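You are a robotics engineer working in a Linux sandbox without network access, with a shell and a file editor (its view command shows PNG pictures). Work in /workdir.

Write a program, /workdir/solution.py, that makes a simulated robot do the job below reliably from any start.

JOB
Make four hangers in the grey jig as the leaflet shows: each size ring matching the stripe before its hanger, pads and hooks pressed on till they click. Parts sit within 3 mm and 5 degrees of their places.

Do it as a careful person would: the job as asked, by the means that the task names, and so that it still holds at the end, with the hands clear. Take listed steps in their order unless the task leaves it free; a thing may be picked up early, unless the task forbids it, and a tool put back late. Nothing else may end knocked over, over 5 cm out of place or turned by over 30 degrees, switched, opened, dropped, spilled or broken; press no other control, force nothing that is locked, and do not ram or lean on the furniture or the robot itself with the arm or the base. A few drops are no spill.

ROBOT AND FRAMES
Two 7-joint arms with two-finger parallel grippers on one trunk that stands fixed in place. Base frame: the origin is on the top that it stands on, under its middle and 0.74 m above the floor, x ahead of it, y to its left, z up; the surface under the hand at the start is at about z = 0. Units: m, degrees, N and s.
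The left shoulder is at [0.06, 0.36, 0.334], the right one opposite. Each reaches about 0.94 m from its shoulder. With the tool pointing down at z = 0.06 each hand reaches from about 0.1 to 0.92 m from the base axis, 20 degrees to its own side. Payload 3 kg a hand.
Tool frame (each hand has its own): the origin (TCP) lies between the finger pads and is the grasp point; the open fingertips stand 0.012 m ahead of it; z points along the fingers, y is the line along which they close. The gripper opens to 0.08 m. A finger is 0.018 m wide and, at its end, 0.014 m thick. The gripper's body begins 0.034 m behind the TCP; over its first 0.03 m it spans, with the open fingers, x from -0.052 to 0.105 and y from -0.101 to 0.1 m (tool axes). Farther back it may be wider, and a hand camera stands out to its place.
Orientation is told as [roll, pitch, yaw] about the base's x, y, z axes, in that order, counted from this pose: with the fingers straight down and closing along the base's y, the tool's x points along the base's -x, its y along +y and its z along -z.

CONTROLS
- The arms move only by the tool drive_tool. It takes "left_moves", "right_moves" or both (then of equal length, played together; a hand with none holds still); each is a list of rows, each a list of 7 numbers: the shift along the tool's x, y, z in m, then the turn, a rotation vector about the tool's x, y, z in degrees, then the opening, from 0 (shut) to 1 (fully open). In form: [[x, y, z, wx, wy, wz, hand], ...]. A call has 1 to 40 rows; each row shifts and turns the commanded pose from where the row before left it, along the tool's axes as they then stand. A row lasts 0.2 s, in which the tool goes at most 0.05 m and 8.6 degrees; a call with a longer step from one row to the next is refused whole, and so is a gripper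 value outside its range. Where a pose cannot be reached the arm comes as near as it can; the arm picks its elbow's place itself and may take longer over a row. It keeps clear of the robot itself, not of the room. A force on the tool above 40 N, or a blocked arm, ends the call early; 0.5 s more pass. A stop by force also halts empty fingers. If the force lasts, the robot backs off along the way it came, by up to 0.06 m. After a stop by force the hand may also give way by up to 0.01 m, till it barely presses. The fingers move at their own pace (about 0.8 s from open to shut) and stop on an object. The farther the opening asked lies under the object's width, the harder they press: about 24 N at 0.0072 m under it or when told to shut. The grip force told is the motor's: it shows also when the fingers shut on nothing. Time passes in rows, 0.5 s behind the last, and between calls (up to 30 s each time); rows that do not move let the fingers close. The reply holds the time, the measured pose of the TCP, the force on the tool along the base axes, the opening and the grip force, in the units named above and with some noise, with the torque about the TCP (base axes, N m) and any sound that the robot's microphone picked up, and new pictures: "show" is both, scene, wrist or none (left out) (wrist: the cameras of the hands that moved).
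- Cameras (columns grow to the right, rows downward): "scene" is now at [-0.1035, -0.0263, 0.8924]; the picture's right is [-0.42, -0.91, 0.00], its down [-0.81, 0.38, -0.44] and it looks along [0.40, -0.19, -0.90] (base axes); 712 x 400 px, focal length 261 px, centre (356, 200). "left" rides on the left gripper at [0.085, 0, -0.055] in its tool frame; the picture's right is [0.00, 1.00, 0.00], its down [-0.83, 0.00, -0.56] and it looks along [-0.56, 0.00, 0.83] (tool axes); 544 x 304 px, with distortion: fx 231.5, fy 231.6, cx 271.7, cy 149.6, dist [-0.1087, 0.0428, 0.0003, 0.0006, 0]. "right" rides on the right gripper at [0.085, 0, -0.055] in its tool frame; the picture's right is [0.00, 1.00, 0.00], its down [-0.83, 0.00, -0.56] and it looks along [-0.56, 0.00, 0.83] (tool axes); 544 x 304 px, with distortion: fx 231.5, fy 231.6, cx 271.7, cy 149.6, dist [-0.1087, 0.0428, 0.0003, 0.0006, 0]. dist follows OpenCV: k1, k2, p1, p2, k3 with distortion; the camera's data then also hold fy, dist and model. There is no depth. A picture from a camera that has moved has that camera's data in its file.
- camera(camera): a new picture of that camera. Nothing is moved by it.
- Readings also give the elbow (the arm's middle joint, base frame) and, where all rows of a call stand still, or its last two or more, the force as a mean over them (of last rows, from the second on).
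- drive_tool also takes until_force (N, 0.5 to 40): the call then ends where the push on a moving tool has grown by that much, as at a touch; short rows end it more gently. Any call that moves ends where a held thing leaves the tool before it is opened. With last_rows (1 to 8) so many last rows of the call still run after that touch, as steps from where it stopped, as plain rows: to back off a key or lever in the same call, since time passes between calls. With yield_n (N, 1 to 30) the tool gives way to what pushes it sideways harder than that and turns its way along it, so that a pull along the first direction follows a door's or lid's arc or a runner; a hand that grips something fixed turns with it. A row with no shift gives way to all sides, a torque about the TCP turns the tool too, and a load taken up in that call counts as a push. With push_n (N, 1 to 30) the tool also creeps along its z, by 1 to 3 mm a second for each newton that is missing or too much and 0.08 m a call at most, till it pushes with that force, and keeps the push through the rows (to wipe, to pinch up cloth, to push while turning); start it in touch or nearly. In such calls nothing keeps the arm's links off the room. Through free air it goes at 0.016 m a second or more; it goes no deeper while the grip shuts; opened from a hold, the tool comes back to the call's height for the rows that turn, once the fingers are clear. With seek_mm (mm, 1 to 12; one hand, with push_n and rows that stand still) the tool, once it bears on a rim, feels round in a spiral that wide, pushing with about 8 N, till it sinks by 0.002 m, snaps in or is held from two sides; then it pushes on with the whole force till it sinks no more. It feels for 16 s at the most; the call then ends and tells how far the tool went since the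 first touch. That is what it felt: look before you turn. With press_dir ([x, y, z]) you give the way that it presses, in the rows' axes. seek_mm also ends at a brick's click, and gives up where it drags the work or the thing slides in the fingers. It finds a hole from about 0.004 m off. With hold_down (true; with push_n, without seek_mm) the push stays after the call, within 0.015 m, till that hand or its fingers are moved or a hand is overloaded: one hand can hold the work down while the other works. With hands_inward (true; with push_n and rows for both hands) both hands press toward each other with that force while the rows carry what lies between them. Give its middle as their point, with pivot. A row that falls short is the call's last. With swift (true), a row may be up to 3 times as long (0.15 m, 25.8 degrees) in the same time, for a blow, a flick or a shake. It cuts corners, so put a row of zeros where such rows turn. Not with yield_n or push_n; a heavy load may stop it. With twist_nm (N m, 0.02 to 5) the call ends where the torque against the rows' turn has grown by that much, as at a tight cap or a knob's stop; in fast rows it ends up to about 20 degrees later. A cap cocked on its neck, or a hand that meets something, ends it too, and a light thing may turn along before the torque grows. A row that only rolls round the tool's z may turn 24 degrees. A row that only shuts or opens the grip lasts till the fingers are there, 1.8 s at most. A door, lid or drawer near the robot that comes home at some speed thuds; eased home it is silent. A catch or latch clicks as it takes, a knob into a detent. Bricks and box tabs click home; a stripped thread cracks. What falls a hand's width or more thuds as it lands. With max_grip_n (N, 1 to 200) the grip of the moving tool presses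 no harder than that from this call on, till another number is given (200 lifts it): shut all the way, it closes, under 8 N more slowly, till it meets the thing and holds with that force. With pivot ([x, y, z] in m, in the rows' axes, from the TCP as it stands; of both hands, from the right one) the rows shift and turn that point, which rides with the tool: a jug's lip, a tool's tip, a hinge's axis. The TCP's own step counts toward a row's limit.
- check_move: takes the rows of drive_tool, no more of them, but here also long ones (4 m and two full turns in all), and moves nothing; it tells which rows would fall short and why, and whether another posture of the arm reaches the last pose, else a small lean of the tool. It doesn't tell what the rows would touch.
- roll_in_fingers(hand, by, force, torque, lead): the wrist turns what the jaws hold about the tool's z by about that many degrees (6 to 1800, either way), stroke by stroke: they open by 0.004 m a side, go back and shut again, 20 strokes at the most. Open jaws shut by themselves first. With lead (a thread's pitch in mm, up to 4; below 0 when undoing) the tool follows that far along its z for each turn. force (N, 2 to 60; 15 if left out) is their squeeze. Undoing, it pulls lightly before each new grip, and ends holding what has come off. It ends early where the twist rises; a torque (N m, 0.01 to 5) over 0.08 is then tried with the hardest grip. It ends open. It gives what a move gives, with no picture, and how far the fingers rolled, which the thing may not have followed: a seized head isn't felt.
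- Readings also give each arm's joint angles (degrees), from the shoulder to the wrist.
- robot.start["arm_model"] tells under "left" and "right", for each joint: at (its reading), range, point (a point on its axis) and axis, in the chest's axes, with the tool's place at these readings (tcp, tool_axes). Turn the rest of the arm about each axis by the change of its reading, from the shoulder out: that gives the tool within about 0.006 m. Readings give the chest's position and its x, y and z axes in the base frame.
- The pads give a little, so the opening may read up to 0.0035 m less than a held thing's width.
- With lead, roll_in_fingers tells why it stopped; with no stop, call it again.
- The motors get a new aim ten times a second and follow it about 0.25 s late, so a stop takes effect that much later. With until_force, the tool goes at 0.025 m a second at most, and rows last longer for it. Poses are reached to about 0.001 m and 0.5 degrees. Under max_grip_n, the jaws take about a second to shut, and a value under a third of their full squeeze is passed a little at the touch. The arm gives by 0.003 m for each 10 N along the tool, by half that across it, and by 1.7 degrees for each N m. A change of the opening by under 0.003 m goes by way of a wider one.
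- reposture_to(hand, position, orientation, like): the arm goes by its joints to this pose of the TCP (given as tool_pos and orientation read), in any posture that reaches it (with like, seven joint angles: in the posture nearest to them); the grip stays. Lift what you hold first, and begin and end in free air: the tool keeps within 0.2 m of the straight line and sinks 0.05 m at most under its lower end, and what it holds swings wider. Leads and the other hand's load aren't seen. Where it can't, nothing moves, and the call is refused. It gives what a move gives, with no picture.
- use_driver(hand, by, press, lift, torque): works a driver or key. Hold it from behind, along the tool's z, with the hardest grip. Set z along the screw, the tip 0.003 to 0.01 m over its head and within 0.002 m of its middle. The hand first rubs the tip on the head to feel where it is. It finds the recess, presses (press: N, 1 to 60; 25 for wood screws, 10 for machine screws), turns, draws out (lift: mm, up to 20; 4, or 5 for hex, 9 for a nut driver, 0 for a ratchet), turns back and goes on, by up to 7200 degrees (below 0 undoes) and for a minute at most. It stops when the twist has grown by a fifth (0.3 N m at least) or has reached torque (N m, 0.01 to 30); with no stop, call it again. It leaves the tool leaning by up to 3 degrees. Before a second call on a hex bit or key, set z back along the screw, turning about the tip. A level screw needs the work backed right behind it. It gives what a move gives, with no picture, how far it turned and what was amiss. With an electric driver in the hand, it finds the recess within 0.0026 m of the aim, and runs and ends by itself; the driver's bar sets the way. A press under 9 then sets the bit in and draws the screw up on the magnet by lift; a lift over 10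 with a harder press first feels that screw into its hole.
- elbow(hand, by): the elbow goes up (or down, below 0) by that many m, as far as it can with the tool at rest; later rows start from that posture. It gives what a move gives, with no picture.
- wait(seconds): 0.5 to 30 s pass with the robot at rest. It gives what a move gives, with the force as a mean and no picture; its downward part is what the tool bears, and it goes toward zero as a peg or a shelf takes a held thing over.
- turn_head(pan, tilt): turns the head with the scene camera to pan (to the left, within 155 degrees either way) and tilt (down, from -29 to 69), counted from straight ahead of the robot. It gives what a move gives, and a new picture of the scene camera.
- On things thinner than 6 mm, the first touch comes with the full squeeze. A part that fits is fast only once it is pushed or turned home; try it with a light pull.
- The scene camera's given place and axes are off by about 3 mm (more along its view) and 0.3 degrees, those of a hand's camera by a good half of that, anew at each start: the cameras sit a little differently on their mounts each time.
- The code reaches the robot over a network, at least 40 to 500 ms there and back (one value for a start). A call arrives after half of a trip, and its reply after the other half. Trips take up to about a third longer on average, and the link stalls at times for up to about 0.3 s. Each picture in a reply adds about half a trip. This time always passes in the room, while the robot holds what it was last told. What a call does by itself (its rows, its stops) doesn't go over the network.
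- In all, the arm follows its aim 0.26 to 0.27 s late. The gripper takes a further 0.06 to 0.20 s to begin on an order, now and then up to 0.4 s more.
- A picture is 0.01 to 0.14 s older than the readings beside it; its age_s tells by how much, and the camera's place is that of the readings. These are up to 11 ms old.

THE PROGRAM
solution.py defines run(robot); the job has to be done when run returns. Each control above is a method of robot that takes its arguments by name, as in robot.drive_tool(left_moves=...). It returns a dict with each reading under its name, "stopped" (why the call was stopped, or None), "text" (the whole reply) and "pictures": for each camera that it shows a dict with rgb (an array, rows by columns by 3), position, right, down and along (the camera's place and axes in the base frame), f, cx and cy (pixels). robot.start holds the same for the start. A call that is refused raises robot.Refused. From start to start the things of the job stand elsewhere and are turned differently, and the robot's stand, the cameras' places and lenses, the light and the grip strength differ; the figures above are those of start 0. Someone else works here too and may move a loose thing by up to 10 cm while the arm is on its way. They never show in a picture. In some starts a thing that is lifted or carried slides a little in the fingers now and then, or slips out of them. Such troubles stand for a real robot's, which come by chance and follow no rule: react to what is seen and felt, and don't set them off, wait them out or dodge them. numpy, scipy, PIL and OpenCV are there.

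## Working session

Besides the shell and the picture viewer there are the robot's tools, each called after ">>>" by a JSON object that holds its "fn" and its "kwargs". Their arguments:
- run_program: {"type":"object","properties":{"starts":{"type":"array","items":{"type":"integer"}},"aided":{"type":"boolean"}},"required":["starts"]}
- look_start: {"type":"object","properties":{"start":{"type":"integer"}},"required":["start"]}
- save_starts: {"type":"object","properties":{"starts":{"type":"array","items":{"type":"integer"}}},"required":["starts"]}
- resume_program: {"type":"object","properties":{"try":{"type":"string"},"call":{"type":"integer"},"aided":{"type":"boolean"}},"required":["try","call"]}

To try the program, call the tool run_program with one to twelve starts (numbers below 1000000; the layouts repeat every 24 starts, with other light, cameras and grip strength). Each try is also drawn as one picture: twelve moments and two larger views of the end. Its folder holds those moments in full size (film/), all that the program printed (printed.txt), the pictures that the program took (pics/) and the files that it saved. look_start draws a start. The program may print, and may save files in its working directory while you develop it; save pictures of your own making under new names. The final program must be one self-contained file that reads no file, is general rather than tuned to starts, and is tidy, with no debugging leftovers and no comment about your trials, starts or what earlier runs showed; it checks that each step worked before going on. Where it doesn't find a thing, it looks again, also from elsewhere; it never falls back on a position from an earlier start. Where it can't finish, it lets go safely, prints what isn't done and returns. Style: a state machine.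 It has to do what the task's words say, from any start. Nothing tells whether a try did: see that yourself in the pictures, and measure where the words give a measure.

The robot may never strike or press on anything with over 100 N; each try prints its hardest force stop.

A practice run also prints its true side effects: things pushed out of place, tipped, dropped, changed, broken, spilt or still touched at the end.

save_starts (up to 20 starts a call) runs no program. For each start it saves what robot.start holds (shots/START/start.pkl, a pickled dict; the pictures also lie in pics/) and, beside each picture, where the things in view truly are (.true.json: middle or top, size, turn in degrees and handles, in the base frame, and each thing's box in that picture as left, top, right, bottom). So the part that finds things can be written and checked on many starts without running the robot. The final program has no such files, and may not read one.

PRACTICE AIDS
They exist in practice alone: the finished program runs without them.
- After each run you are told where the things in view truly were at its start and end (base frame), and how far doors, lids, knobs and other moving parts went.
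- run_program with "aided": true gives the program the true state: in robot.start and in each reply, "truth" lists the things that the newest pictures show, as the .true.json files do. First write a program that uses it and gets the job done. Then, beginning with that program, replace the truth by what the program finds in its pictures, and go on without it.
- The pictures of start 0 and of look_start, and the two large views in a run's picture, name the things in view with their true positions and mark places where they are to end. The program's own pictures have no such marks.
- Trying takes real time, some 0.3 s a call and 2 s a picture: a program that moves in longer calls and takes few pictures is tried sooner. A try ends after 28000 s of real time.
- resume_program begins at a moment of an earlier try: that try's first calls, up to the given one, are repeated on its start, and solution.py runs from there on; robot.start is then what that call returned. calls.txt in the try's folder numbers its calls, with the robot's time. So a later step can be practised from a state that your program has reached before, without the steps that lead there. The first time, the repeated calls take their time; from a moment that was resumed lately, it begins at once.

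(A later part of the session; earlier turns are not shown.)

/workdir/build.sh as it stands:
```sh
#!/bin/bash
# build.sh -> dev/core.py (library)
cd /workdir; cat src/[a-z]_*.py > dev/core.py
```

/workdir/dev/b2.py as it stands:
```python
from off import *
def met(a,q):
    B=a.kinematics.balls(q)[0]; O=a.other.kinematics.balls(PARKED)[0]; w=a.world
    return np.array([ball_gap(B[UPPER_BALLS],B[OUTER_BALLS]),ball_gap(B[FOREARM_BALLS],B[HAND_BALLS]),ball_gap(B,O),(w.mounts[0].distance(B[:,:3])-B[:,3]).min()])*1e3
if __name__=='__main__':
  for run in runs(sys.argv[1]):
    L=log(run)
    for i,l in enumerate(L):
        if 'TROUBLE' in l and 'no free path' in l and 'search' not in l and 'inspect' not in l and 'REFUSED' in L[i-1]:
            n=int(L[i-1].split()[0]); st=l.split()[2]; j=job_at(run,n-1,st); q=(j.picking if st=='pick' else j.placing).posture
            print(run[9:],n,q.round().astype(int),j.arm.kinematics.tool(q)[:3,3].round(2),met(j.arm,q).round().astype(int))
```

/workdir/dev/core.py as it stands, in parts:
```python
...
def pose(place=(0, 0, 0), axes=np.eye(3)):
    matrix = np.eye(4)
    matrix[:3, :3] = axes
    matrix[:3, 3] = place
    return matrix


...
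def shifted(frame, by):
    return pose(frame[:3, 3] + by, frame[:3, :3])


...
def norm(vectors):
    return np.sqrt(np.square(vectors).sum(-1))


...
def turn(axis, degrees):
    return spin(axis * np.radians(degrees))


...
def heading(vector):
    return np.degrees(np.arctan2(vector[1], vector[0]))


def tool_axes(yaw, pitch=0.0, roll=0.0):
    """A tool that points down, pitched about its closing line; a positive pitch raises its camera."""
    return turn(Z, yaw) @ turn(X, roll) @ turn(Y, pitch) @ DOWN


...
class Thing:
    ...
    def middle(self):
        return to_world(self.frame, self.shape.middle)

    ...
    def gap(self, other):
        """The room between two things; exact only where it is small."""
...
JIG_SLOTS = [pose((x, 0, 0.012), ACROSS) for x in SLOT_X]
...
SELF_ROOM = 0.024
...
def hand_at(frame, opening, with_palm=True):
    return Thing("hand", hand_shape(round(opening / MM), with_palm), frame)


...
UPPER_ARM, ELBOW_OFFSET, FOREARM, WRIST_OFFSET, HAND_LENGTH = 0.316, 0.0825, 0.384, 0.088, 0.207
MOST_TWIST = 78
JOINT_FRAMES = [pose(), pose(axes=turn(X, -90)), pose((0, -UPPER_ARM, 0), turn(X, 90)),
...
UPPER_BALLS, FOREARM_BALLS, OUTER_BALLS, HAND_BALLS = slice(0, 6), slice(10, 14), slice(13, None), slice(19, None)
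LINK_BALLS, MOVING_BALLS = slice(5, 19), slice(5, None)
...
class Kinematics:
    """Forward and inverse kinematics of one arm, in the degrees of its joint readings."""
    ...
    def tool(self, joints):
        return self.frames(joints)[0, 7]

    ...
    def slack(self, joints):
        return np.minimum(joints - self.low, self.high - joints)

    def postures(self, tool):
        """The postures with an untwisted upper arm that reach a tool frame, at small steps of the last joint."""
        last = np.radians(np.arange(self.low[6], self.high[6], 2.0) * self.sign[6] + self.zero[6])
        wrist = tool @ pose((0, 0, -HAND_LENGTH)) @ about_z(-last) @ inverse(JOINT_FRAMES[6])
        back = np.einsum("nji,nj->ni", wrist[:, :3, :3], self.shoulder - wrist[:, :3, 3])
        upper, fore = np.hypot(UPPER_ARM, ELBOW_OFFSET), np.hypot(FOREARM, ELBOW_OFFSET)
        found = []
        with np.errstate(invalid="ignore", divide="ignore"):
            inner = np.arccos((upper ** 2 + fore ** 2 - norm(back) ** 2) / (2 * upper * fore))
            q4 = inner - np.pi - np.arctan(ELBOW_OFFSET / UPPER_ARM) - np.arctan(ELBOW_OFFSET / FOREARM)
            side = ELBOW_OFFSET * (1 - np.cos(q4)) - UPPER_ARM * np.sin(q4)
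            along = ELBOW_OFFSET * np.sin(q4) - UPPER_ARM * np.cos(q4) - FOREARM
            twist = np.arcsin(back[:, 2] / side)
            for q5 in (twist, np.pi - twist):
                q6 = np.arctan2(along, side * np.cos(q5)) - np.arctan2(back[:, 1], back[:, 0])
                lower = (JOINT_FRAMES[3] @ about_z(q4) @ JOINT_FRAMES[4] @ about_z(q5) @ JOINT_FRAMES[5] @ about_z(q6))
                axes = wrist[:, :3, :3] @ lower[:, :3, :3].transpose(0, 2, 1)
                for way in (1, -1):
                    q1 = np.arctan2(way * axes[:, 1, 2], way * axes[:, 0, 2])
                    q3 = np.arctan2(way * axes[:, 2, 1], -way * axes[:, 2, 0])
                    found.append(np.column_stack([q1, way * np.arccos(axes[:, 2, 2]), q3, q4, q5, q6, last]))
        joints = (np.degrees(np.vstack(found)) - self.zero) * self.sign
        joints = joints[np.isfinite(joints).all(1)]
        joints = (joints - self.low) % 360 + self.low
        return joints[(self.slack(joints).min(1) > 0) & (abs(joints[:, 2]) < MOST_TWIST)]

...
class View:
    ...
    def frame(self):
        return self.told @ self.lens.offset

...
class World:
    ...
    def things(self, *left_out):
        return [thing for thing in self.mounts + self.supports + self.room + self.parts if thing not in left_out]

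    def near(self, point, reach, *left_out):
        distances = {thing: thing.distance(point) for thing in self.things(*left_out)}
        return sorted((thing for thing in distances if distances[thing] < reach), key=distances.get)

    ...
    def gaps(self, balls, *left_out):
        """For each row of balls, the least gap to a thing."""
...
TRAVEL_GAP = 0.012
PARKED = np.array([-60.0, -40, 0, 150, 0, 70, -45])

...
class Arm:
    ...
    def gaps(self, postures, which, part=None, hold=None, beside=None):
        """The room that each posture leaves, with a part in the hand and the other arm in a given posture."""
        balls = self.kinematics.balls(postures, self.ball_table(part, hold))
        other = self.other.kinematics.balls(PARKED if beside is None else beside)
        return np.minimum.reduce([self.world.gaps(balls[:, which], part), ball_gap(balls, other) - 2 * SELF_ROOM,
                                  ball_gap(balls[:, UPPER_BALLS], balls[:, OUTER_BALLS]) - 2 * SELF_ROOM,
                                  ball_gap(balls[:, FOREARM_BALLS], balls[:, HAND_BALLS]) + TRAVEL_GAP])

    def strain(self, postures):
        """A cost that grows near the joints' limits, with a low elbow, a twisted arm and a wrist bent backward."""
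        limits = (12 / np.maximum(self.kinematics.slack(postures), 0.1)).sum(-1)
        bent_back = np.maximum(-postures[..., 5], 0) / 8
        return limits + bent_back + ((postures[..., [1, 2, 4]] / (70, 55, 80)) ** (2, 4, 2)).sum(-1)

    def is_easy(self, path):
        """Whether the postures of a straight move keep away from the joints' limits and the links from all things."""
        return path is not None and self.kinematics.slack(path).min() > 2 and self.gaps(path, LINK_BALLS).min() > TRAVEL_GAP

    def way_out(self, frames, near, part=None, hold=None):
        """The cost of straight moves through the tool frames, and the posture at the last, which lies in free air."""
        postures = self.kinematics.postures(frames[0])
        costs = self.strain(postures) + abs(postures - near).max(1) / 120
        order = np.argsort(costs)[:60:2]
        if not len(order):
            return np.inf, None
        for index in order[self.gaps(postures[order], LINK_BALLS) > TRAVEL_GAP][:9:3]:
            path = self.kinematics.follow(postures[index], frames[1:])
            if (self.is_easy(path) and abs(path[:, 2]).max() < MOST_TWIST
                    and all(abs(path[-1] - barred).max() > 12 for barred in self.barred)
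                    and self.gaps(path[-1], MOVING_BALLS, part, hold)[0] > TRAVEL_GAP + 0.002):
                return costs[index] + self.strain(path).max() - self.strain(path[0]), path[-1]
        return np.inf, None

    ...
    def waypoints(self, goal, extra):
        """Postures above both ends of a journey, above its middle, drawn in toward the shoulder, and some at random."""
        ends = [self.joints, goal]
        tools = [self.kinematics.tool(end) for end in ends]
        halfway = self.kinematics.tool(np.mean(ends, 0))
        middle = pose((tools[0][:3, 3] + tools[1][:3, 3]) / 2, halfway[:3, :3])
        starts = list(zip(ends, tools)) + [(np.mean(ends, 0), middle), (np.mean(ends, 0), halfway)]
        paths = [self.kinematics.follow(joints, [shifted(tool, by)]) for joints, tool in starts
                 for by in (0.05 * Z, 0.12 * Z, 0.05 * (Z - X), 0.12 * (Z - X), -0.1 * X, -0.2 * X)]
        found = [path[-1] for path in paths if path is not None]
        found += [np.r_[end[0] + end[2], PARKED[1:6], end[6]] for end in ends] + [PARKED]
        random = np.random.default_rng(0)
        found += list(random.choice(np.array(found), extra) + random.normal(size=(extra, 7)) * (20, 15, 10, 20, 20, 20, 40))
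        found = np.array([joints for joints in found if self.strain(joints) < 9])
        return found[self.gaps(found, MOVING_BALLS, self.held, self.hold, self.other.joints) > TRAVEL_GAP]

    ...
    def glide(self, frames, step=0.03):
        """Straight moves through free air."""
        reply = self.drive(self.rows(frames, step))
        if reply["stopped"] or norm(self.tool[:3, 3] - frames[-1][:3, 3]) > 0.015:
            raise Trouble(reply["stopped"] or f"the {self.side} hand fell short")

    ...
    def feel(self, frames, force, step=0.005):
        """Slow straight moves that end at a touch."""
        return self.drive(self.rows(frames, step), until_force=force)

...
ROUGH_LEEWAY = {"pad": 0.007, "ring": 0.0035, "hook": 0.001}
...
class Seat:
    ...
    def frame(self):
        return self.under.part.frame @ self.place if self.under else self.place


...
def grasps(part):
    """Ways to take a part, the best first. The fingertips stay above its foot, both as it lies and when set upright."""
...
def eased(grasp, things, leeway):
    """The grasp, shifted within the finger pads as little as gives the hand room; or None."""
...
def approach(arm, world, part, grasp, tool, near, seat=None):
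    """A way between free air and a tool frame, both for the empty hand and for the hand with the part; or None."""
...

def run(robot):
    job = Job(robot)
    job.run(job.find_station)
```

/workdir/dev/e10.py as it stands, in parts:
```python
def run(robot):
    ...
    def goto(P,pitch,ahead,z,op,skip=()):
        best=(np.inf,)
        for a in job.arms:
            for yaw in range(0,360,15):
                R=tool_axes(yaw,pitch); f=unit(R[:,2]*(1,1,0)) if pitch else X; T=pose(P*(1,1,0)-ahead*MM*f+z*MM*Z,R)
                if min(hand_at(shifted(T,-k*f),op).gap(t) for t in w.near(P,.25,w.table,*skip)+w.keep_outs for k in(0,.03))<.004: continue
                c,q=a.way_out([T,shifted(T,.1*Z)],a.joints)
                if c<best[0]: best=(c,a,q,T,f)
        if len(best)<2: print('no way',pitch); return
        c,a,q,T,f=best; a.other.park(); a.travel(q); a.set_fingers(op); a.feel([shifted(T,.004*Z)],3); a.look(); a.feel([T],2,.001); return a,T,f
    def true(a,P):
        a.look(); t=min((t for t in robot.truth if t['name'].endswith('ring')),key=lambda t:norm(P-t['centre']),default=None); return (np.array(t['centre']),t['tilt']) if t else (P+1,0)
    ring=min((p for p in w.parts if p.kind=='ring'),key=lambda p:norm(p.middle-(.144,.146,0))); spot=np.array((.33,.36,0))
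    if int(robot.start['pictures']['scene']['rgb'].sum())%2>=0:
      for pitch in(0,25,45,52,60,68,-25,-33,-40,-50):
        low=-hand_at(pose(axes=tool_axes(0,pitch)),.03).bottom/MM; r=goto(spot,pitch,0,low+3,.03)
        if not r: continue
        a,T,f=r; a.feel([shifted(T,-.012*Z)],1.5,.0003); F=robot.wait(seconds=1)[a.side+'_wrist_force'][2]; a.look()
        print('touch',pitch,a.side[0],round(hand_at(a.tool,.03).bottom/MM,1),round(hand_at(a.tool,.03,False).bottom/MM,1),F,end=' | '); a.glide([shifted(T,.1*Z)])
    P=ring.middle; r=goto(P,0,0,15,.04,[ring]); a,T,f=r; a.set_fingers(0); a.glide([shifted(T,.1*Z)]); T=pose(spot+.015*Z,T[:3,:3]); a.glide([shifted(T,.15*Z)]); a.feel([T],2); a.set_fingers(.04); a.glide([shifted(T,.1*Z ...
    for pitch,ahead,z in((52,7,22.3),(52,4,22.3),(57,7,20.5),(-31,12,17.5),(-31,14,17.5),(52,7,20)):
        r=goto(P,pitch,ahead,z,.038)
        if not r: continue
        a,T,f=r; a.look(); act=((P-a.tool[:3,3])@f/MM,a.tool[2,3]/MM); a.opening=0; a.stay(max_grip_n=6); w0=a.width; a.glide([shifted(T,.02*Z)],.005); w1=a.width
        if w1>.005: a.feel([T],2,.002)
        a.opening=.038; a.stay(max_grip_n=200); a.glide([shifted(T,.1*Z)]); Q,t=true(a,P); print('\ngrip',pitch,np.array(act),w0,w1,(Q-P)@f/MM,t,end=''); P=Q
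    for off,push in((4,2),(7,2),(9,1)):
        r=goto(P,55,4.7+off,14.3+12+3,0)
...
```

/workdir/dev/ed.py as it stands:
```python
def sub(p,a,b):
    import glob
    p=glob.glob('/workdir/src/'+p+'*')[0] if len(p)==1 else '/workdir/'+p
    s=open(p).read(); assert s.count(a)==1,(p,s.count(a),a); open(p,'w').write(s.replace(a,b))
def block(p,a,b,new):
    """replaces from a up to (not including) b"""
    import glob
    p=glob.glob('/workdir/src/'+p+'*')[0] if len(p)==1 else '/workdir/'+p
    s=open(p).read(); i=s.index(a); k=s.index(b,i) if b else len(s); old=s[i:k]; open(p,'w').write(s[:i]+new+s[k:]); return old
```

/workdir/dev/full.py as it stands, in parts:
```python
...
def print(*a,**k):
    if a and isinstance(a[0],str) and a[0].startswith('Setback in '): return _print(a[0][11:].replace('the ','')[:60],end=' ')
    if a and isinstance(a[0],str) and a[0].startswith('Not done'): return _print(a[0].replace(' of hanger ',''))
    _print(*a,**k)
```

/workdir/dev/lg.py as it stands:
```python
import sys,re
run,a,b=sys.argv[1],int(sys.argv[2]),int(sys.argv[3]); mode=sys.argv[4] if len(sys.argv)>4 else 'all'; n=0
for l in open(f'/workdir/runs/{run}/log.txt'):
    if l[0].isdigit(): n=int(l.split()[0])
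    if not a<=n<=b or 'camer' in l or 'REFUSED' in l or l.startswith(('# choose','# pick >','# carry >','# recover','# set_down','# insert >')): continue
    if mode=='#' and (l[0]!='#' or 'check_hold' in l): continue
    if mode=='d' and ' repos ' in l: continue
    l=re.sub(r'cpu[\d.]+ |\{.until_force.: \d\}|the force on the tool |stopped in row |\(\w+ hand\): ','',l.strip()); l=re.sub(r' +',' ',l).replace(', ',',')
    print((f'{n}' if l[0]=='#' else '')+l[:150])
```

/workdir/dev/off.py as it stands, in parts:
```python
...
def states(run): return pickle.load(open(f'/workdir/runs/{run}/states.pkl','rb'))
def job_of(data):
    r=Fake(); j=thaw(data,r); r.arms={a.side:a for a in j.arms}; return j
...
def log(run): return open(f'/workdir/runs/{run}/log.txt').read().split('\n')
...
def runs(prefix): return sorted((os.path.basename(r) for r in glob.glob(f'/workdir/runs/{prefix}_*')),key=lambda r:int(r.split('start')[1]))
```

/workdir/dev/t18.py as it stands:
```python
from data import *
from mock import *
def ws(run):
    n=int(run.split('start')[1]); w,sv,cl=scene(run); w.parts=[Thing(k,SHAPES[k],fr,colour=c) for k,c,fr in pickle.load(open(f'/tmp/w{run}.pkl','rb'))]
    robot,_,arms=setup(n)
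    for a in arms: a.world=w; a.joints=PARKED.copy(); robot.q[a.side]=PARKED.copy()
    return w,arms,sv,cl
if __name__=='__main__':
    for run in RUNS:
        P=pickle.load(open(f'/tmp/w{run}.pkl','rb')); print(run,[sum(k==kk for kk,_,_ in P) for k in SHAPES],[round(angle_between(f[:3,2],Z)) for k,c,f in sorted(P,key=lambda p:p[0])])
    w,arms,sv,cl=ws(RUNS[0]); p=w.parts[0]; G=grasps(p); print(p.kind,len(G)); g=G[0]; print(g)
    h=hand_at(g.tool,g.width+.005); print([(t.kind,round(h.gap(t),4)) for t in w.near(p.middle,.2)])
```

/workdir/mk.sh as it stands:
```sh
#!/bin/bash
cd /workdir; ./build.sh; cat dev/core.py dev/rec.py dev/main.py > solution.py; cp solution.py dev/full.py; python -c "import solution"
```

```bash
cd /workdir/dev && export OMP_NUM_THREADS=1 OPENBLAS_NUM_THREADS=1 && cat > p3.py <<'EOF'
from b2 import *
M=[]
for run in runs('022'):
    j=job_of(states(run)[-1][2])
    for l in log(run):
        if ' repos ' in l:
            a=j.arms[l.split()[2]=='r']; q=np.array(eval(l[l.rindex('['):]),float); M.append(np.r_[met(a,q),q])
M=np.array(M); print(len(M))
for k in range(4): print(k,np.sort(M[:,k])[[0,1,2,5,10,20,50,100]].round())
print(M[np.argsort(M[:,0])[:6]].round().astype(int))
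EOF
python p3.py; python b2.py 022; cat > p2.py <<'EOF'
from t18 import *
from b2 import met
w,arms,sv,cl=ws('013_start3'); a=arms[0]
for x in(.3,.33,.36):
  for yaw in (0,90,180,270):
    T=pose((x,.36,.015),tool_axes(yaw,0)); Q=a.kinematics.postures(T)
    if len(Q): q=Q[a.strain(Q).argmin()]; print(x,yaw,len(Q),q.round(),met(a,q).round(),a.gaps(q,LINK_BALLS))
EOF
python p2.py
```

```text
3020
0 [34. 34. 36. 36. 38. 42. 48. 57.]
1 [40. 41. 49. 61. 67. 72. 81. 87.]
2 [48. 56. 59. 59. 62. 64. 71. 80.]
3 [-14.  -1.   9.  14.  15.  18.  25.  39.]
[[  34  109  407  204    4  -70   16  170   10   90  -18]
 [  34  121  436  236  -57    3   54  161  111   -4  -18]
 [  36  110  409  204    4  -70   16  170    9   89  -18]
 [  36   88  343  125  -25  -84    2  164    2  108  -17]
 [  36  125  437  210   23   35  -82  159 -115    2 -110]
 [  36  147  442  205  -11  -28  -70  169  -42   49   22]]
5 58 [-125   59   97  171  -67   52  -51] [0.35 0.35 0.14] [ 50 136 460 228]
5 295 [ 32  73  64  75 -53  70 -88] [ 0.25 -0.34  0.1 ] [372  97  65 171]
5 311 [ 48  56  33  76 -19  59  78] [ 0.26 -0.34  0.1 ] [358  95  67 172]
5 355 [ 67  66   6  49  -6  66 -39] [ 0.34 -0.38  0.1 ] [356 135  77 107]
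5 398 [  55   49   20   80    7   76 -136] [ 0.22 -0.27  0.11] [342  88  77 159]
5 594 [-121   55   92  169  -59   80 -143] [0.24 0.39 0.1 ] [ 57  89 463 231]
6 185 [  52   46   25   91   19   48 -103] [ 0.2  -0.33  0.12] [325 100  63 135]
6 203 [ 43  50  37  92   5  46 -95] [ 0.2  -0.33  0.12] [333 104  73 130]
6 515 [  48   58   34   74    1   64 -110] [ 0.21 -0.34  0.1 ] [349  91  69 176]
6 535 [  42   63   45   74  -11   64 -104] [ 0.21 -0.34  0.1 ] [355  92  77 174]
6 555 [  56   56   22   72   12   66 -116] [ 0.22 -0.34  0.1 ] [344  89  73 155]
6 573 [  68   44    3   89   42   55 -117] [ 0.22 -0.32  0.11] [315  94  71 120]
10 108 [-99  40 116 171 -60  56 -17] [0.3  0.24 0.14] [ 58 142 420 161]
10 175 [ 52  42  24  98  12  43 -99] [ 0.21 -0.3   0.1 ] [321 103  68 125]
10 342 [ 53  44  24 100   7  24 -59] [ 0.24 -0.33  0.1 ] [322 134  68 106]
10 362 [ 67  40   8 101  30  27 105] [ 0.24 -0.32  0.1 ] [306 121  66 110]
12 512 [-55  17  98 158 -15  22 -60] [0.31 0.04 0.14] [118 133 318 128]
12 518 [-123   27  100  171  -40   29 -101] [0.34 0.37 0.1 ] [ 49 106 461 229]
12 578 [  49   81   62   43  -32   87 -107] [ 0.2  -0.38  0.12] [362  77  70 128]
12 596 [  67   77   13   29   15   90 -121] [ 0.22 -0.38  0.1 ] [343  74  68  89]
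12 699 [  57   57   21   69   15   62 -108] [ 0.22 -0.37  0.1 ] [345  92  69 148]
12 715 [  49   65   41   58   -8   75 -105] [ 0.22 -0.37  0.15] [358  86  69 176]
16 62 [-102   36  109  168  -57   42  -29] [0.35 0.24 0.14] [ 68 151 480 189]
16 183 [-99  41 116 171 -61  57 -17] [0.3  0.24 0.14] [ 57 142 419 162]
16 197 [ -96   44  113  171  -63   60 -195] [0.3  0.25 0.14] [ 57 144 420 162]
16 790 [  40   68   54   69  -29   73 -104] [ 0.21 -0.34  0.12] [365  87  64 190]
16 809 [  40   81   72   58  -49   87 -108] [ 0.21 -0.35  0.12] [372  76  67 136]
16 879 [  59   53   16   65  -16   76 -186] [ 0.33 -0.31  0.15] [360 130  65 146]
16 898 [65 52  6 65 -7 75 -9] [ 0.33 -0.31  0.15] [356 129  65 124]
19 435 [ 49  79  58  45 -59  77 -92] [ 0.32 -0.39  0.1 ] [368  90  79 134]
19 453 [ 59  69  25  47 -26  68  80] [ 0.32 -0.39  0.1 ] [362  91  68 126]
21 415 [  50   60   33   71    1   65 -110] [ 0.2  -0.35  0.1 ] [351  90  65 174]
21 430 [  52   50   26   87   16   48 -101] [ 0.21 -0.34  0.1 ] [331 100  64 146]
21 490 [-123   64   89  169  -61   84 -133] [0.24 0.39 0.1 ] [ 60  81 461 229]
22 401 [67 47  2 83 -2 50 71] [ 0.33 -0.31  0.1 ] [345  97  91 126]
22 626 [  57   49   19   77    9   65 -116] [ 0.24 -0.33  0.14] [343  89  69 153]
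23 61 [-102   37  109  168  -58   42  -29] [0.35 0.24 0.14] [ 67 151 480 189]
23 129 [-99  40 116 171 -60  56 -17] [0.3  0.24 0.14] [ 57 142 420 162]
23 143 [ -97   43  114  171  -63   59 -196] [0.3  0.25 0.14] [ 57 144 420 162]
23 213 [ 59  66  24  52 -24  66 -72] [ 0.31 -0.39  0.1 ] [363 111  64 129]
23 548 [ 54   5  12 145  -2  30 -22] [ 0.25 -0.06  0.14] [241 146 185  57]
0.3 0 129 [ 35.  19. -13. 163. 109.   4. -87.] [ 80. 114. 351. 191.] [0.032]
0.3 90 125 [ 35.  19. -13. 163. 109.   4.   3.] [ 80. 114. 351. 191.] [0.032]
0.3 180 125 [ -35.   19.   13.  163. -109.    4.  -93.] [110. 110. 450. 216.] [-0.052]
0.3 270 129 [ -35.   19.   13.  163. -109.    4.   -3.] [110. 117. 450. 216.] [-0.052]
0.33 0 177 [ 29.  19.  -9. 161.  95.   3. -75.] [ 82. 121. 364. 194.] [0.034]
0.33 90 169 [ 29.  19.  -9. 161.  95.   3.  15.] [ 82. 106. 364. 194.] [0.034]
0.33 180 169 [ -28.   19.    9.  161.  -95.    3. -105.] [144. 104. 445. 212.] [-0.064]
0.33 270 177 [-28.  19.   9. 161. -95.   3. -15.] [144. 124. 445. 212.] [-0.064]
0.36 0 138 [ 20.  19.  -3. 161.  76.   1. -59.] [ 89. 132. 384. 204.] [0.041]
0.36 90 131 [ 20.  19.  -3. 161.  76.   1.  31.] [ 89. 100. 384. 204.] [0.041]
0.36 180 132 [ -20.   19.    3.  161.  -76.    1. -121.] [173.  99. 440. 208.] [-0.071]
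0.36 270 138 [-20.  19.   3. 161. -76.   1. -31.] [173. 134. 440. 208.] [-0.071]
```

```bash
cd /workdir/dev && export OMP_NUM_THREADS=1 OPENBLAS_NUM_THREADS=1 && cat > x.py <<'EOF'
from ed import *
sub('m','balls[:, OUTER_BALLS]) - 2 * SELF_ROOM','balls[:, OUTER_BALLS]) - 1.5 * SELF_ROOM')
sub('d','MOST_TWIST = 78','MOST_TWIST = 78, 125')
sub('d','(abs(joints[:, 2]) < MOST_TWIST)','(abs(joints[:, [2, 4]]) < MOST_TWIST).all(1)')
sub('d','with an untwisted upper arm that','with little twist of upper arm and forearm that')
sub('m','abs(path[:, 2]).max() < MOST_TWIST','(abs(path[:, [2, 4]]) < MOST_TWIST).all()')
sub('dev/e10.py','for a in job.arms:','for a in job.arms[1:]:')
sub('dev/e10.py','(.144,.146,0))); spot=np.array((.33,.36,0))','(.194,.067,0))); spot=np.array((.38,-.69,0))')
sub('dev/e10.py','T=pose(spot+.015*Z,T[:3,:3]); a.glide([shifted(T,.15*Z)]); a.feel([T],2);','a,T,f=goto(spot,0,0,15,0,[ring]);')
sub('dev/e10.py','''def run(robot):
''','''def run(robot):
    try: run2(robot)
    except Exception as e:
        import traceback; print(traceback.format_exc()[-600:])
def run2(robot):
''')
EOF
python x.py; cd ..; ./build.sh && cat dev/core.py dev/rec.py dev/e10.py > solution.py
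```

```text
(no output)
```

>>> {"fn": "run_program", "kwargs": {"starts": [3], "aided": true}}

```text
start 3: the program ran to its end; ended at 535 s after 260 calls; force stops 0; side effects: none; picture: runs/025_start3/film.png
truly, at the start (base frame, m): white hanger body middle [0.302, 0.145, 0.051], turned -90.0 degrees; yellow size ring middle [0.468, 0.157, 0.014], turned -86.0 degrees; white hanger body middle [0.346, 0.145, 0.051], turned -90.0 degrees; red size ring middle [0.194, 0.067, 0.006], turned -67.0 degrees; white hanger body middle [0.39, 0.145, 0.051], turned -90.0 degrees; green size ring middle [0.182, -0.123, 0.006], turned 152.0 degrees; white hanger body middle [0.434, 0.145, 0.051], turned -90.0 degrees; blue size ring middle [0.144, 0.146, 0.006], turned -22.0 degrees; grey shoulder pad middle [0.303, -0.534, 0.017], turned -179.0 degrees; grey shoulder pad middle [0.143, -0.21, 0.009], turned 139.0 degrees; black swivel hook middle [0.277, -0.645, 0.006], turned 160.0 degrees; grey shoulder pad middle [0.332, -0.374, 0.017], turned 63.0 degrees; black swivel hook middle [0.484, -0.575, 0.035], turned 89.0 degrees; grey shoulder pad middle [0.447, -0.439, 0.015], turned 130.0 degrees; black swivel hook middle [0.33, -0.487, 0.043], turned 92.0 degrees; black swivel hook middle [0.434, -0.569, 0.043], turned 44.0 degrees
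truly, at the end (base frame, m): white hanger body middle [0.302, 0.145, 0.051], turned -90.0 degrees; white hanger body middle [0.346, 0.145, 0.051], turned -90.0 degrees; red size ring middle [0.38, -0.686, 0.006], turned 111.0 degrees; white hanger body middle [0.39, 0.145, 0.051], turned -90.0 degrees; green size ring middle [0.182, -0.123, 0.006], turned 152.0 degrees; white hanger body middle [0.434, 0.145, 0.051], turned -90.0 degrees; blue size ring middle [0.144, 0.146, 0.006], turned -22.0 degrees; grey shoulder pad middle [0.303, -0.534, 0.017], turned -179.0 degrees; grey shoulder pad middle [0.143, -0.21, 0.009], turned 139.0 degrees; black swivel hook middle [0.277, -0.645, 0.006], turned 160.0 degrees; grey shoulder pad middle [0.332, -0.374, 0.017], turned 63.0 degrees; grey shoulder pad middle [0.137, -0.585, 0.009], turned -158.0 degrees; black swivel hook middle [0.484, -0.575, 0.035], turned 89.0 degrees; grey shoulder pad middle [0.447, -0.439, 0.015], turned 130.0 degrees; grey shoulder pad middle [0.165, -0.49, 0.009], turned 4.0 degrees; black swivel hook middle [0.33, -0.487, 0.043], turned 92.0 degrees
touch 0 r 0.2 0.2 1.1 | touch 25 r 0.1 0.1 -0.2 | touch 45 r 0.2 0.2 0.8 | touch 52 r 0.2 0.2 0.3 | touch 60 r 0.9 9.3 0.9 | touch 68 r 0.7 18.7 0.5 | touch -25 r 0.5 0.5 -0.4 | touch -33 r 0.2 0.2 0.0 | touch -40 r -6.9 0.2 0.6 | touch -50 r -7.4 17.7 -0.3 | 
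grip 52 [ 6.7 22.6] 0.0203 0.0203 0.9999999999987319 0
grip 52 [ 4.2 22.9] 0.0198 0.0198 0.9999999999987321 0
grip 57 [ 5.9 21. ] 0.0197 0.0197 -0.9999999999988085 0
grip -31 [11.5 17.7] 0.0202 0.0202 3.1565965239634926 0
grip -31 [13.8 17.5] 0.02 0.02 1.9999999999961187 0
grip 52 [ 6.3 20.1] 0.0203 0.0203 -0.9999999999987321 0
drag 4 0.0266 0.0 0.0 0
drag 7 0.0262 -0.9999999999987801 1.0000000000000009 0
drag 9 0.0262 0.0 0.0 0
```

```bash
cd /workdir/dev && export OMP_NUM_THREADS=1 OPENBLAS_NUM_THREADS=1 && cat > x.py <<'EOF'
from ed import *
sub('d','MOST_TWIST = 78, 125\n','')
sub('d','return joints[(self.slack(joints).min(1) > 0) & (abs(joints[:, [2, 4]]) < MOST_TWIST).all(1)]','return joints[self.is_plain(joints)]')
sub('d','''    def postures(self, tool):
        """The postures with little twist of upper arm and forearm that''','''    def is_plain(self, joints):
        """Which postures are off the joints' limits, with the upper arm not far back or twisted nor the wrist bent back."""
        return (self.slack(joints).min(-1) > 3) & (joints[..., 1] > -70) & (abs(joints[..., 2]) < 78) & (joints[..., 5] > -20)

    def postures(self, tool):
        """The plain postures that''')
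block('m','    def is_easy','    def way_out','''    def is_easy(self, path):
        """Whether the postures of a straight move are plain and keep the links away from all things."""
        return path is not None and self.kinematics.is_plain(path).all() and self.gaps(path, LINK_BALLS).min() > TRAVEL_GAP

''')
sub('m','''(self.is_easy(path) and (abs(path[:, [2, 4]]) < MOST_TWIST).all()
                    and all(''','''(self.is_easy(path) and all(''')
sub('m','if self.strain(joints) < 9]','if self.kinematics.is_plain(joints)]')
EOF
python x.py; cd ..; ./mk.sh; cd dev; time python t17.py x 5 6 19 21 4 8 2>&1 | cut -c1-900
```

```text
8: pad[ 0.24 -0.49]t0 r w21+8 31/31  1s | NONE pad[ 0.36 -0.58]t0 19s | pad[ 0.47 -0.53]t0 r w27+8R 12/12 stage0 6s | ring[0.26 0.42]t0 l w22+8 24/24  5s | ring[0.25 0.34]t0 l w22+8 31/31  4s | hook[ 0.37 -0.55]t76 r w16+8 35/41 stage0 10s | hook[ 0.47 -0.3 ]t0 r w36+8R 0/0 stage0 7s
19: pad[ 0.18 -0.37]t0 r w34+8R 52/52 stage0 9s | pad[ 0.17 -0.47]t0 r w40+8 44/44 stage0 4s | pad[ 0.1  -0.54]t0 r w40+8 31/31 stage0 1s | pad[ 0.04 -0.69]t0 r w21+8 0/0 stage0 2s | pad[ 0.04 -0.69]t0 r w21+8 0/0 stage0 2s | pad[ 0.04 -0.69]t0 r w21+8 0/0 stage0 2s | hook[ 0.44 -0.6 ]t87 r w16+8 35/50 stage2 1s | left arm has no free path left [-60. -40.   0. 150.   0.  70. -45.] [-60. -40.   0. 150.   0.  70. -45.] [ 44.  27.  31. 119.  18.  34. -93.] | hook[ 0.16 -0.25]t0 l w32+8R 24/24 stage0 16s
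21: body[0.3  0.44]t0 l w12+8 31/31  1s | pad[ 0.46 -0.05]t22 r w47+5R 12/0 stage16 3s | pad[ 0.41 -0.15]t0 r w40+8 12/12 stage0 3s | NONE pad[ 0.19 -0.34]t0 11s | ring[0.48 0.52]t35 l w22+8 24/36 stage23 28s | ring[0.24 0.58]t0 l w22+8 12/12  3s | NONE ring[0.17 0.38]t0 5s | hook[ 0.27 -0.36]t0 l w5+8 35/35  1s
4: left arm has no free path left [-60. -40.   0. 150.   0.  70. -45.] [-60. -40.   0. 150.   0.  70. -45.] [  2. -11.  39. 164.  16.  26. -64.] | pad[ 0.2  -0.44]t90 r w40+8R 35/50 stage79 9s | pad[ 0.02 -0.65]t79 r w40+8 45/35 stage0 4s | pad[ 0.45 -0.57]t31 r w40+8 0/31 stage0 1s | NONE pad[ 0.18 -0.24]t0 14s | ring[0.21 0.19]t27 r w22+8 12/25  3s | left arm has no free path left [-60. -40.   0. 150.   0.  70. -45.] [-60. -40.   0. 150.   0.  70. -45.] [  47.    3.   25.  159.   -4.   18. -105.] | left arm has no free path right [-60. -40.   0. 150.   0.  70. -45.] [ 78.  17.  -8. 127.   4.  36. -46.] [ 16.  36.  65. 138. -56.  40.  24.] | hook[ 0.18 -0.49]t0 r w5+8 44/44  3s
5: body[0.3  0.34]t0 r w12+4 31/31  2s | pad[ 0.2  -0.26]t23 r w40+8 52/50 stage25 6s | pad[ 0.18 -0.44]t0 r w45+8R 44/44 stage0 14s | ring[0.49 0.35]t91 l w22+8R 24/50 stage17 16s | ring[0.24 0.24]t0 r w22+8 12/12  6s | ring[0.18 0.39]t0 l w22+8R 52/50 stage2 12s | hook[ 0.18 -0.4 ]t96 l w39+8R 31/33 stage97 2s | hook[ 0.34 -0.31]t96 r w16+8 52/36 stage8 1s
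6: pad[ 0.21 -0.25]t22 l w40+8 12/34 stage0 3s | pad[ 0.17 -0.34]t0 l w45+8R 31/33 stage2 6s | pad[ 0.06 -0.5 ]t0 r w40+8 44/44 stage0 5s | ring[0.23 0.4 ]t0 l w22+8 44/44  1s | ring[0.16 0.39]t0 l w22+8R 57/50 stage7 4s | hook[ 0.47 -0.4 ]t53 r w16+8 11/53  1s | hook[ 0.19 -0.4 ]t0 r w16+8 44/44 stage0 5s
real	4m5.960s
user	7m34.834s
sys	0m3.757s
```

```bash
cd /workdir/dev && export OMP_NUM_THREADS=1 OPENBLAS_NUM_THREADS=1 && cat > p2.py <<'EOF'
from t18 import *
from b2 import met
w,arms,sv,cl=ws('013_start4'); a=arms[0]
for q in ([-60,-40,0,150,0,70,-45],[-30,-55,0,145,0,90,-15],[-35,-55,0,150,0,85,-45],[-40,-58,0,148,0,90,-45],[-40,-58,0,152,0,86,-45],[-40,-55,0,148,0,95,-45],[-40,-62,0,152,0,90,-45]):
    q=np.array(q,float); S=np.array([np.r_[k,q[1:]] for k in range(int(q[0]),40,3)])
    print(q,a.kinematics.tool(q)[:3,3],met(a,q).round(),a.gaps(S,MOVING_BALLS).min(),[round(a.gaps(np.array([np.r_[k,q[1:6],q7] for k in range(int(q[0]),40,3)]),MOVING_BALLS).min(),3) for q7 in(-180,-135,-90,0,45,90)])
EOF
python p2.py
```

```text
[-60. -40.   0. 150.   0.  70. -45.] [0.228 0.652 0.368] [204. 133. 311. 158.] -0.07589466168846594 [np.float64(-0.067), np.float64(-0.077), np.float64(-0.077), np.float64(-0.065), np.float64(-0.077), np.float64(-0.077)]
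[-30. -55.   0. 145.   0.  90. -15.] [0.285 0.49  0.458] [176. 110. 317. 106.] -0.008306771156691213 [np.float64(-0.049), np.float64(-0.031), np.float64(-0.046), np.float64(-0.008), np.float64(-0.031), np.float64(-0.046)]
[-35. -55.   0. 150.   0.  85. -45.] [0.278 0.513 0.425] [165. 119. 301.  98.] -0.037509733096613956 [np.float64(-0.05), np.float64(-0.038), np.float64(-0.054), np.float64(-0.014), np.float64(-0.038), np.float64(-0.054)]
[-40. -58.   0. 148.   0.  90. -45.] [0.25  0.519 0.447] [165. 113. 280.  81.] -0.0230017300593629 [np.float64(-0.039), np.float64(-0.024), np.float64(-0.038), np.float64(0.003), np.float64(-0.024), np.float64(-0.038)]
[-40. -58.   0. 152.   0.  86. -45.] [0.253 0.522 0.42 ] [152. 117. 280.  81.] -0.027785803611559957 [np.float64(-0.04), np.float64(-0.028), np.float64(-0.043), np.float64(-0.002), np.float64(-0.028), np.float64(-0.043)]
[-40. -55.   0. 148.   0.  95. -45.] [0.24  0.511 0.428] [149. 107. 287.  93.] -0.022935973961299688 [np.float64(-0.037), np.float64(-0.024), np.float64(-0.038), np.float64(-0.011), np.float64(-0.024), np.float64(-0.038)]
[-40. -62.   0. 152.   0.  90. -45.] [0.237 0.509 0.431] [142. 113. 274.  66.] -0.011566949563575311 [np.float64(-0.026), np.float64(-0.011), np.float64(-0.023), np.float64(0.015), np.float64(-0.01), np.float64(-0.023)]
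```

```bash
cd /workdir/dev && export OMP_NUM_THREADS=1 OPENBLAS_NUM_THREADS=1 && cat > x.py <<'EOF'
from ed import *
sub('m','PARKED = np.array([-60.0, -40, 0, 150, 0, 70, -45])','PARKED = np.array([-35.0, -62, 0, 150, 0, 96, 0])')
sub('m','found += [np.r_[end[0] + end[2], PARKED[1:6], end[6]] for end in ends] + [PARKED]','found += [np.r_[end[0] + end[2], PARKED[1:6], last] for end in ends for last in (end[6], 0)] + [PARKED]')
EOF
python x.py; cd ..; ./mk.sh; cd dev; sed -i 's/^for q in (.*):$/for q in (PARKED,):/' p2.py; python p2.py; cat > p4.py <<'EOF'
from t18 import *
import sys
for run,P in (('013_start21',(.19,-.34)),('013_start21',(.17,.38)),('013_start4',(.18,-.24)),('012_start8',(.36,-.58))):
    w,arms,sv,cl=ws(run); p=min(w.parts,key=lambda p:norm(p.middle[:2]-P)); print(run,p.kind,p.middle,round(heading(p.frame[:,0])),round(p.tilt),'r',norm(abs(p.middle[:2])-(.06,.36)).round(3),[(t.kind,round(p.gap(t),3),t.middle.round(2)) for t in w.near(p.middle,.06,p)])
EOF
python p4.py
```

```text
[-35. -62.   0. 150.   0.  96.   0.] [0.235 0.483 0.439] [136. 112. 242.  84.] 0.020866466201600646 [np.float64(-0.017), np.float64(-0.002), np.float64(-0.016), np.float64(0.021), np.float64(-0.002), np.float64(-0.016)]
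013_start21 pad [ 0.19  -0.341  0.008] 49 0 r 0.132 [('table', np.float64(-0.0), array([ 0. ,  0. , -0.1])), ('board', np.float64(0.024), array([ 0.33, -0.17,  0.01])), ('column', np.float64(0.035), array([ 0.02, -0.36,  0.17]))]
013_start21 ring [0.174 0.375 0.006] 39 0 r 0.115 [('table', np.float64(0.0), array([ 0. ,  0. , -0.1])), ('column', np.float64(0.03), array([0.02, 0.36, 0.17])), ('rack', np.float64(0.033), array([0.34, 0.45, 0.01]))]
013_start4 pad [ 0.183 -0.238  0.008] 135 0 r 0.173 [('table', np.float64(-0.0), array([ 0. ,  0. , -0.1])), ('jig', np.float64(0.019), array([ 0.33, -0.16,  0.01]))]
012_start8 pad [ 0.358 -0.576  0.008] -151 0 r 0.367 [('table', np.float64(-0.0), array([ 0. ,  0. , -0.1])), ('hook', np.float64(0.001), array([ 0.37, -0.55,  0.02]))]
```

```bash
cd /workdir/dev && export OMP_NUM_THREADS=1 OPENBLAS_NUM_THREADS=1 && cat > why.py <<'EOF'
import collections
def why(G,arms,w,p,show=4):
    globals().update({k:v for k,v in G.items() if k!='why'})
    for a in arms:
        C=collections.Counter(); n=0
        for g in grasps(p):
            e=eased(g,w.near(g.point,.2,p)+w.keep_outs,g.rough and ROUGH_LEEWAY[p.kind])
            if not e: C['eased']+=1; continue
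            Q=a.kinematics.postures(e.tool)
            if not len(Q): C['ik']+=1; continue
            gp=a.gaps(Q,LINK_BALLS)
            if gp.max()<TRAVEL_GAP: C['links']+=1; continue
            r=approach(a,w,p,e,e.tool,a.joints); C['ok' if r else 'approach']+=1
            if n<show: n+=1; q=Q[gp.argmax()]; print('  ',a.side,bool(r),'w',round(g.width*1e3),g.rough,'cost',round(e.cost,1),'z',e.tool[:3,2].round(2),'x',e.tool[:3,0].round(1),q.round().astype(int),len(Q),gp.max().round(3))
        print(a.side,dict(C))
EOF
cat > p4.py <<'EOF'
from t18 import *
from why import why
for run,P in (('013_start21',(.19,-.34)),('013_start21',(.17,.38)),('013_start4',(.18,-.24))):
    w,arms,sv,cl=ws(run); p=min(w.parts,key=lambda p:norm(p.middle[:2]-P))
    for b,s in zip([b for b in w.parts if b.kind=='body'],JIG_SLOTS): b.frame=w.jig.frame@s
    print(run,p.kind); why(globals(),arms,w,p)
EOF
python p4.py
```

```text
013_start21 pad
   left False w 44 True cost 14.9 z [-0.21 -0.   -0.98] x [ 1.   0.  -0.2] [ 33  86  70  75 -69  70 -79] 29 0.018
   left False w 41 True cost 14.9 z [-0.2  -0.04 -0.98] x [ 1.   0.2 -0.2] [ 29  90  74  78 -75  70 -67] 31 0.015
left {'eased': 460, 'approach': 2, 'links': 10}
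   right False w 44 True cost 14.9 z [-0.21 -0.   -0.98] x [ 1.   0.  -0.2] [   9   23  -10  159 -160  -11  -21] 72 0.018
   right False w 41 True cost 14.9 z [-0.2  -0.04 -0.98] x [ 1.   0.2 -0.2] [  16   23  -14  158 -160  -11  -27] 72 0.015
right {'eased': 460, 'approach': 2, 'links': 3, 'ik': 7}
013_start21 ring
left {'eased': 789, 'ik': 3}
right {'eased': 789, 'links': 2, 'ik': 1}
013_start4 pad
   left False w 45 True cost 12.5 z [-0.4  -0.07 -0.91] x [ 0.9  0.2 -0.4] [  95   44  -21  105   56   48 -135] 43 0.014
   left False w 43 True cost 12.1 z [-0.41  0.   -0.91] x [ 0.9 -0.  -0.4] [ 15  82  67 102 -61  58 -77] 39 0.014
left {'eased': 453, 'links': 17, 'approach': 2}
   right False w 43 True cost 5.8 z [-0. -0. -1.] x [-1.  0.  0.] [ 75  18 -11 166 140   5 -75] 51 0.021
   right False w 43 True cost 5.8 z [-0. -0. -1.] x [ 1. -0.  0.] [ 75  18 -11 166 140   5 105] 52 0.021
   right False w 45 True cost 5.0 z [ 0. -0. -1.] x [1.  0.2 0. ] [ 75  18 -10 166 142   5  93] 55 0.021
   right False w 45 True cost 5.0 z [ 0. -0. -1.] x [0.9 0.3 0. ] [ 75  18 -10 166 142   5  83] 57 0.021
right {'eased': 453, 'approach': 13, 'links': 4, 'ik': 2}
```

```bash
cd /workdir/dev && export OMP_NUM_THREADS=1 OPENBLAS_NUM_THREADS=1 && cat > p5.py <<'EOF'
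from t18 import *
from b2 import met
w,arms,sv,cl=ws('013_start21'); a=arms[0]; K=a.kinematics
Kinematics.is_plain=lambda s,q:(s.slack(q).min(-1)>2)&(abs(q[...,2])<100)
for pitch in(-38,-31,52,57):
    for off in(0,5,10,20,30):
        R=tool_axes((0 if pitch>0 else 180)+off,pitch)
        if R[0,2]>0: R=turn(Z,180)@R
        for r in np.arange(.1,.2,.001):
            T=pose((.06+r,.36,.02),R)
            if hand_at(T,.03).gap(w.keep_outs[0])>0: break
        Q=K.postures(T); s=''
        for flip in(0,1):
            q=Q[(abs(Q[:,4])>100)==flip]
            if len(q): q=q[a.strain(q).argmin()]; s+=f" {q.round().astype(int)} st{a.strain(q):.0f} self{met(a,q)[0]:.0f} g{a.gaps(q,LINK_BALLS)[0]*1e3:.0f}"
        print(pitch,off,round(r*1e3),s)
EOF
python p5.py; python lg.py 022_start5 560 625 d | cut -c1-140 | head -50
```

```text
-38 0 119  [ -95   46   61  170  -68   63 -135] st7 self64 g9
-38 5 119  [ -99   47   61  170  -68   63 -133] st7 self64 g6
-38 10 120  [-102   48   61  170  -68   62 -131] st7 self64 g13
-38 20 123  [-111   55   61  170  -71   67 -125] st7 self67 g9
-38 30 126  [-116   56   60  170  -71   64 -121] st7 self66 g4
-31 0 127  [  19   38  -24  150 -154  -29  -31] st13 self145 g10
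-31 5 127  [-118   72   63  172  -88   86 -127] st11 self53 g14 [  15   38  -22  150 -153  -29  -29] st13 self146 g9
-31 10 129  [-117   66   64  172  -85   79 -125] st10 self53 g12 [  10   37  -19  149 -155  -29  -25] st13 self149 g7
-31 20 132  [-118   61   63  172  -81   70 -121] st10 self53 g14 [   1   37  -16  149 -154  -29  -21] st13 self152 g6
-31 30 134  [-131   75   60  172  -88   83 -115] st11 self54 g13 [  -7   36  -14  150 -152  -28  -19] st12 self152 g-7
52 0 125  [  3  19  -2 165   1  48  -1] st2 self141 g-3
52 5 125  [  0  19  -2 165   4  48  -1] st2 self138 g2
52 10 126  [  2  19  -5 165   9  48  -3] st2 self126 g-1
52 20 128  [  2  19  -8 165  17  49  -5] st2 self111 g-8
52 30 129  [  2  20 -12 165  25  49  -7] st2 self95 g-16
57 0 115  [  3  22  -2 163   1  52  -1] st2 self151 g-5
57 5 115  [ -1  22  -1 163   4  52  -1] st2 self148 g-5
57 10 117  [ -4  22  -1 163   6  52  -1] st2 self147 g-10
57 20 119  [ -5  22  -4 163  13  52  -3] st2 self132 g-18
57 30 121  [ -6  22  -7 163  21  53  -5] st2 self118 g-28
562 drive l 1273.5 [0.1812,-0.0278,0.0985] [0.1,0.2,-179.8] [0.7,-0.3,0.0] 0.0379
563 check l
564 drive l 1277.5 [0.181,-0.0275,0.0485] [0.0,-0.1,179.8] [-0.4,-1.2,-0.2] 0.0379
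566 drive l 1281.2 [0.1812,-0.0278,0.0141] [0.0,-0.1,179.8] [-0.2,-0.3,-1.2] 0.0379
567 drive l 1282.9 [0.1814,-0.0277,0.0142] [0.0,-0.1,179.8] [-0.3,-0.2,0.0] 0.0211
568 drive l 1285.1 [0.1796,-0.0289,0.0991] [-0.1,0.1,-179.8] [0.3,0.7,0.2] 0.0211
569# check_hold > None greenring[ 0.18 -0.029 0.091] yaw-15 tilt0 c0.69 TRUE d[-1.1 -0. -0. ] yaw-37 tilt0
572 check l
573 drive l 1292.5 [0.3626,0.0404,0.1237] [0.1,0.0,-105.3] [0.1,-1.0,0.2] 0.0211
574# check_hold > None greenring[0.363 0.04 0.116] yaw60 tilt0 c0.69 TRUE d[-0.7 0.1 -0.2] yaw38 tilt0
575 drive l 1294.9 [0.3625,0.0403,0.1145] [0.1,0.0,-105.3] [-0.4,-0.9,0.6] 0.0211
576 drive l 1298.0 [0.3632,0.0394,0.1021] [-0.4,-0.2,-105.3] [0.0,1.2,-1.0] 0.0211 10 changed by as much as was asked; the commanded pose no
577 drive l {'seek_mm': 4,'push_n': 10} 1307.3 [0.3604,0.0421,0.0887] [0.4,-0.6,-105.8] [-0.3,-1.3,0.7] 0.0211 3 it sank and bears again,or 
578 drive l 1309.1 [0.3603,0.0423,0.0884] [0.4,-0.6,-105.8] [0.2,-1.1,-0.1] 0.0378
579 drive l 1310.9 [0.3633,0.0401,0.1418] [-0.2,0.2,-105.2] [0.2,-0.1,-0.2] 0.0378
580# release > choose greenring[0.363 0.04 0.08 ] yaw60 tilt0 c0.69 TRUE d[0.2 1.1 0. ] yaw38 tilt0
587# inspect > plan redring[0.176 0.392 0.006] yaw-44 tilt0 c0.70 TRUE d[ 0.2 0.5 -0. ] yaw-160 tilt0
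587# plan > pick redring[0.176 0.392 0.006] yaw-44 tilt0 c0.70 left w22 open38 roughTrue lean[31,31] -> STAGE [0.34 0.33 0.008]
594# TROUBLE pick the left arm has no free path redring[0.176 0.392 0.006] yaw-44 tilt0 c0.70 TRUE d[ 0.2 0.5 -0. ] yaw-160 tilt0
599# inspect > plan redring[0.176 0.391 0.006] yaw-54 tilt0 c0.71 TRUE d[ 0.2 0.5 -0. ] yaw-160 tilt0
599# plan > pick redring[0.176 0.391 0.006] yaw-54 tilt0 c0.71 left w22 open38 roughTrue lean[52,52] -> STAGE [0.34 0.33 0.008]
601 drive l 1359.9 [0.1816,0.3935,0.1078] [0.0,52.0,20.0] [0.7,0.4,-0.3] 0.0378
602 check l
603 drive l 1363.5 [0.1818,0.3928,0.0578] [0.0,52.0,20.0] [0.0,0.0,-0.7] 0.0378
605 drive l 1367.0 [0.1815,0.3946,0.0223] [0.0,52.0,19.9] [-0.2,0.4,0.3] 0.0378
606 drive l 1368.8 [0.1814,0.3946,0.0223] [0.0,52.0,20.0] [0.6,0.0,0.0] 0.0 1 passed its limit at 40 N (the readings are from after the
607 drive l 1370.5 [0.1815,0.3947,0.0224] [0.0,52.0,20.0] [0.1,-0.9,0.6] 0.038
607# TROUBLE pick the fingers did not close on the ring as planned redring[0.176 0.391 0.006] yaw-54 tilt0 c0.71 TRUE d[ 0.2 0.5 -0. ] yaw-1
608 drive l 1372.6 [0.181,0.3955,0.1078] [0.0,51.8,20.0] [0.3,-0.3,-0.6] 0.038
614# inspect > plan yellowring[0.488 0.355 0.011] yaw-91 tilt93 c0.51 TRUE d[-0.7 0.3 -1.3] yaw-90 tilt90
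614# plan > pick yellowring[0.488 0.355 0.011] yaw-91 tilt93 c0.51 left w22 open38 roughFalse lean[24,50] -> STAGE [0.341 0.329 0.012]
617 drive l 1392.1 [0.4795,0.3552,0.1013] [0.0,-23.9,-0.2] [0.1,0.0,0.9] 0.038
618 check l
619 drive l 1395.9 [0.4791,0.3552,0.0502] [0.0,-23.9,-0.2] [0.3,1.2,-0.1] 0.038
621 drive l 1399.2 [0.4798,0.3546,0.0166] [-0.1,-24.0,0.3] [0.3,-0.2,0.1] 0.038
622 drive l 1400.9 [0.4798,0.3547,0.0168] [-0.1,-24.2,0.3] [-0.1,0.1,-0.3] 0.0197
623 drive l 1403.0 [0.4789,0.3545,0.1016] [-0.1,-23.8,-0.2] [-0.4,-0.2,0.5] 0.0197
624# check_hold > None yellowring[0.487 0.355 0.096] yaw-91 tilt92 c0.51 TRUE d[-1. 0.4 -0.3] yaw-91 tilt91
```

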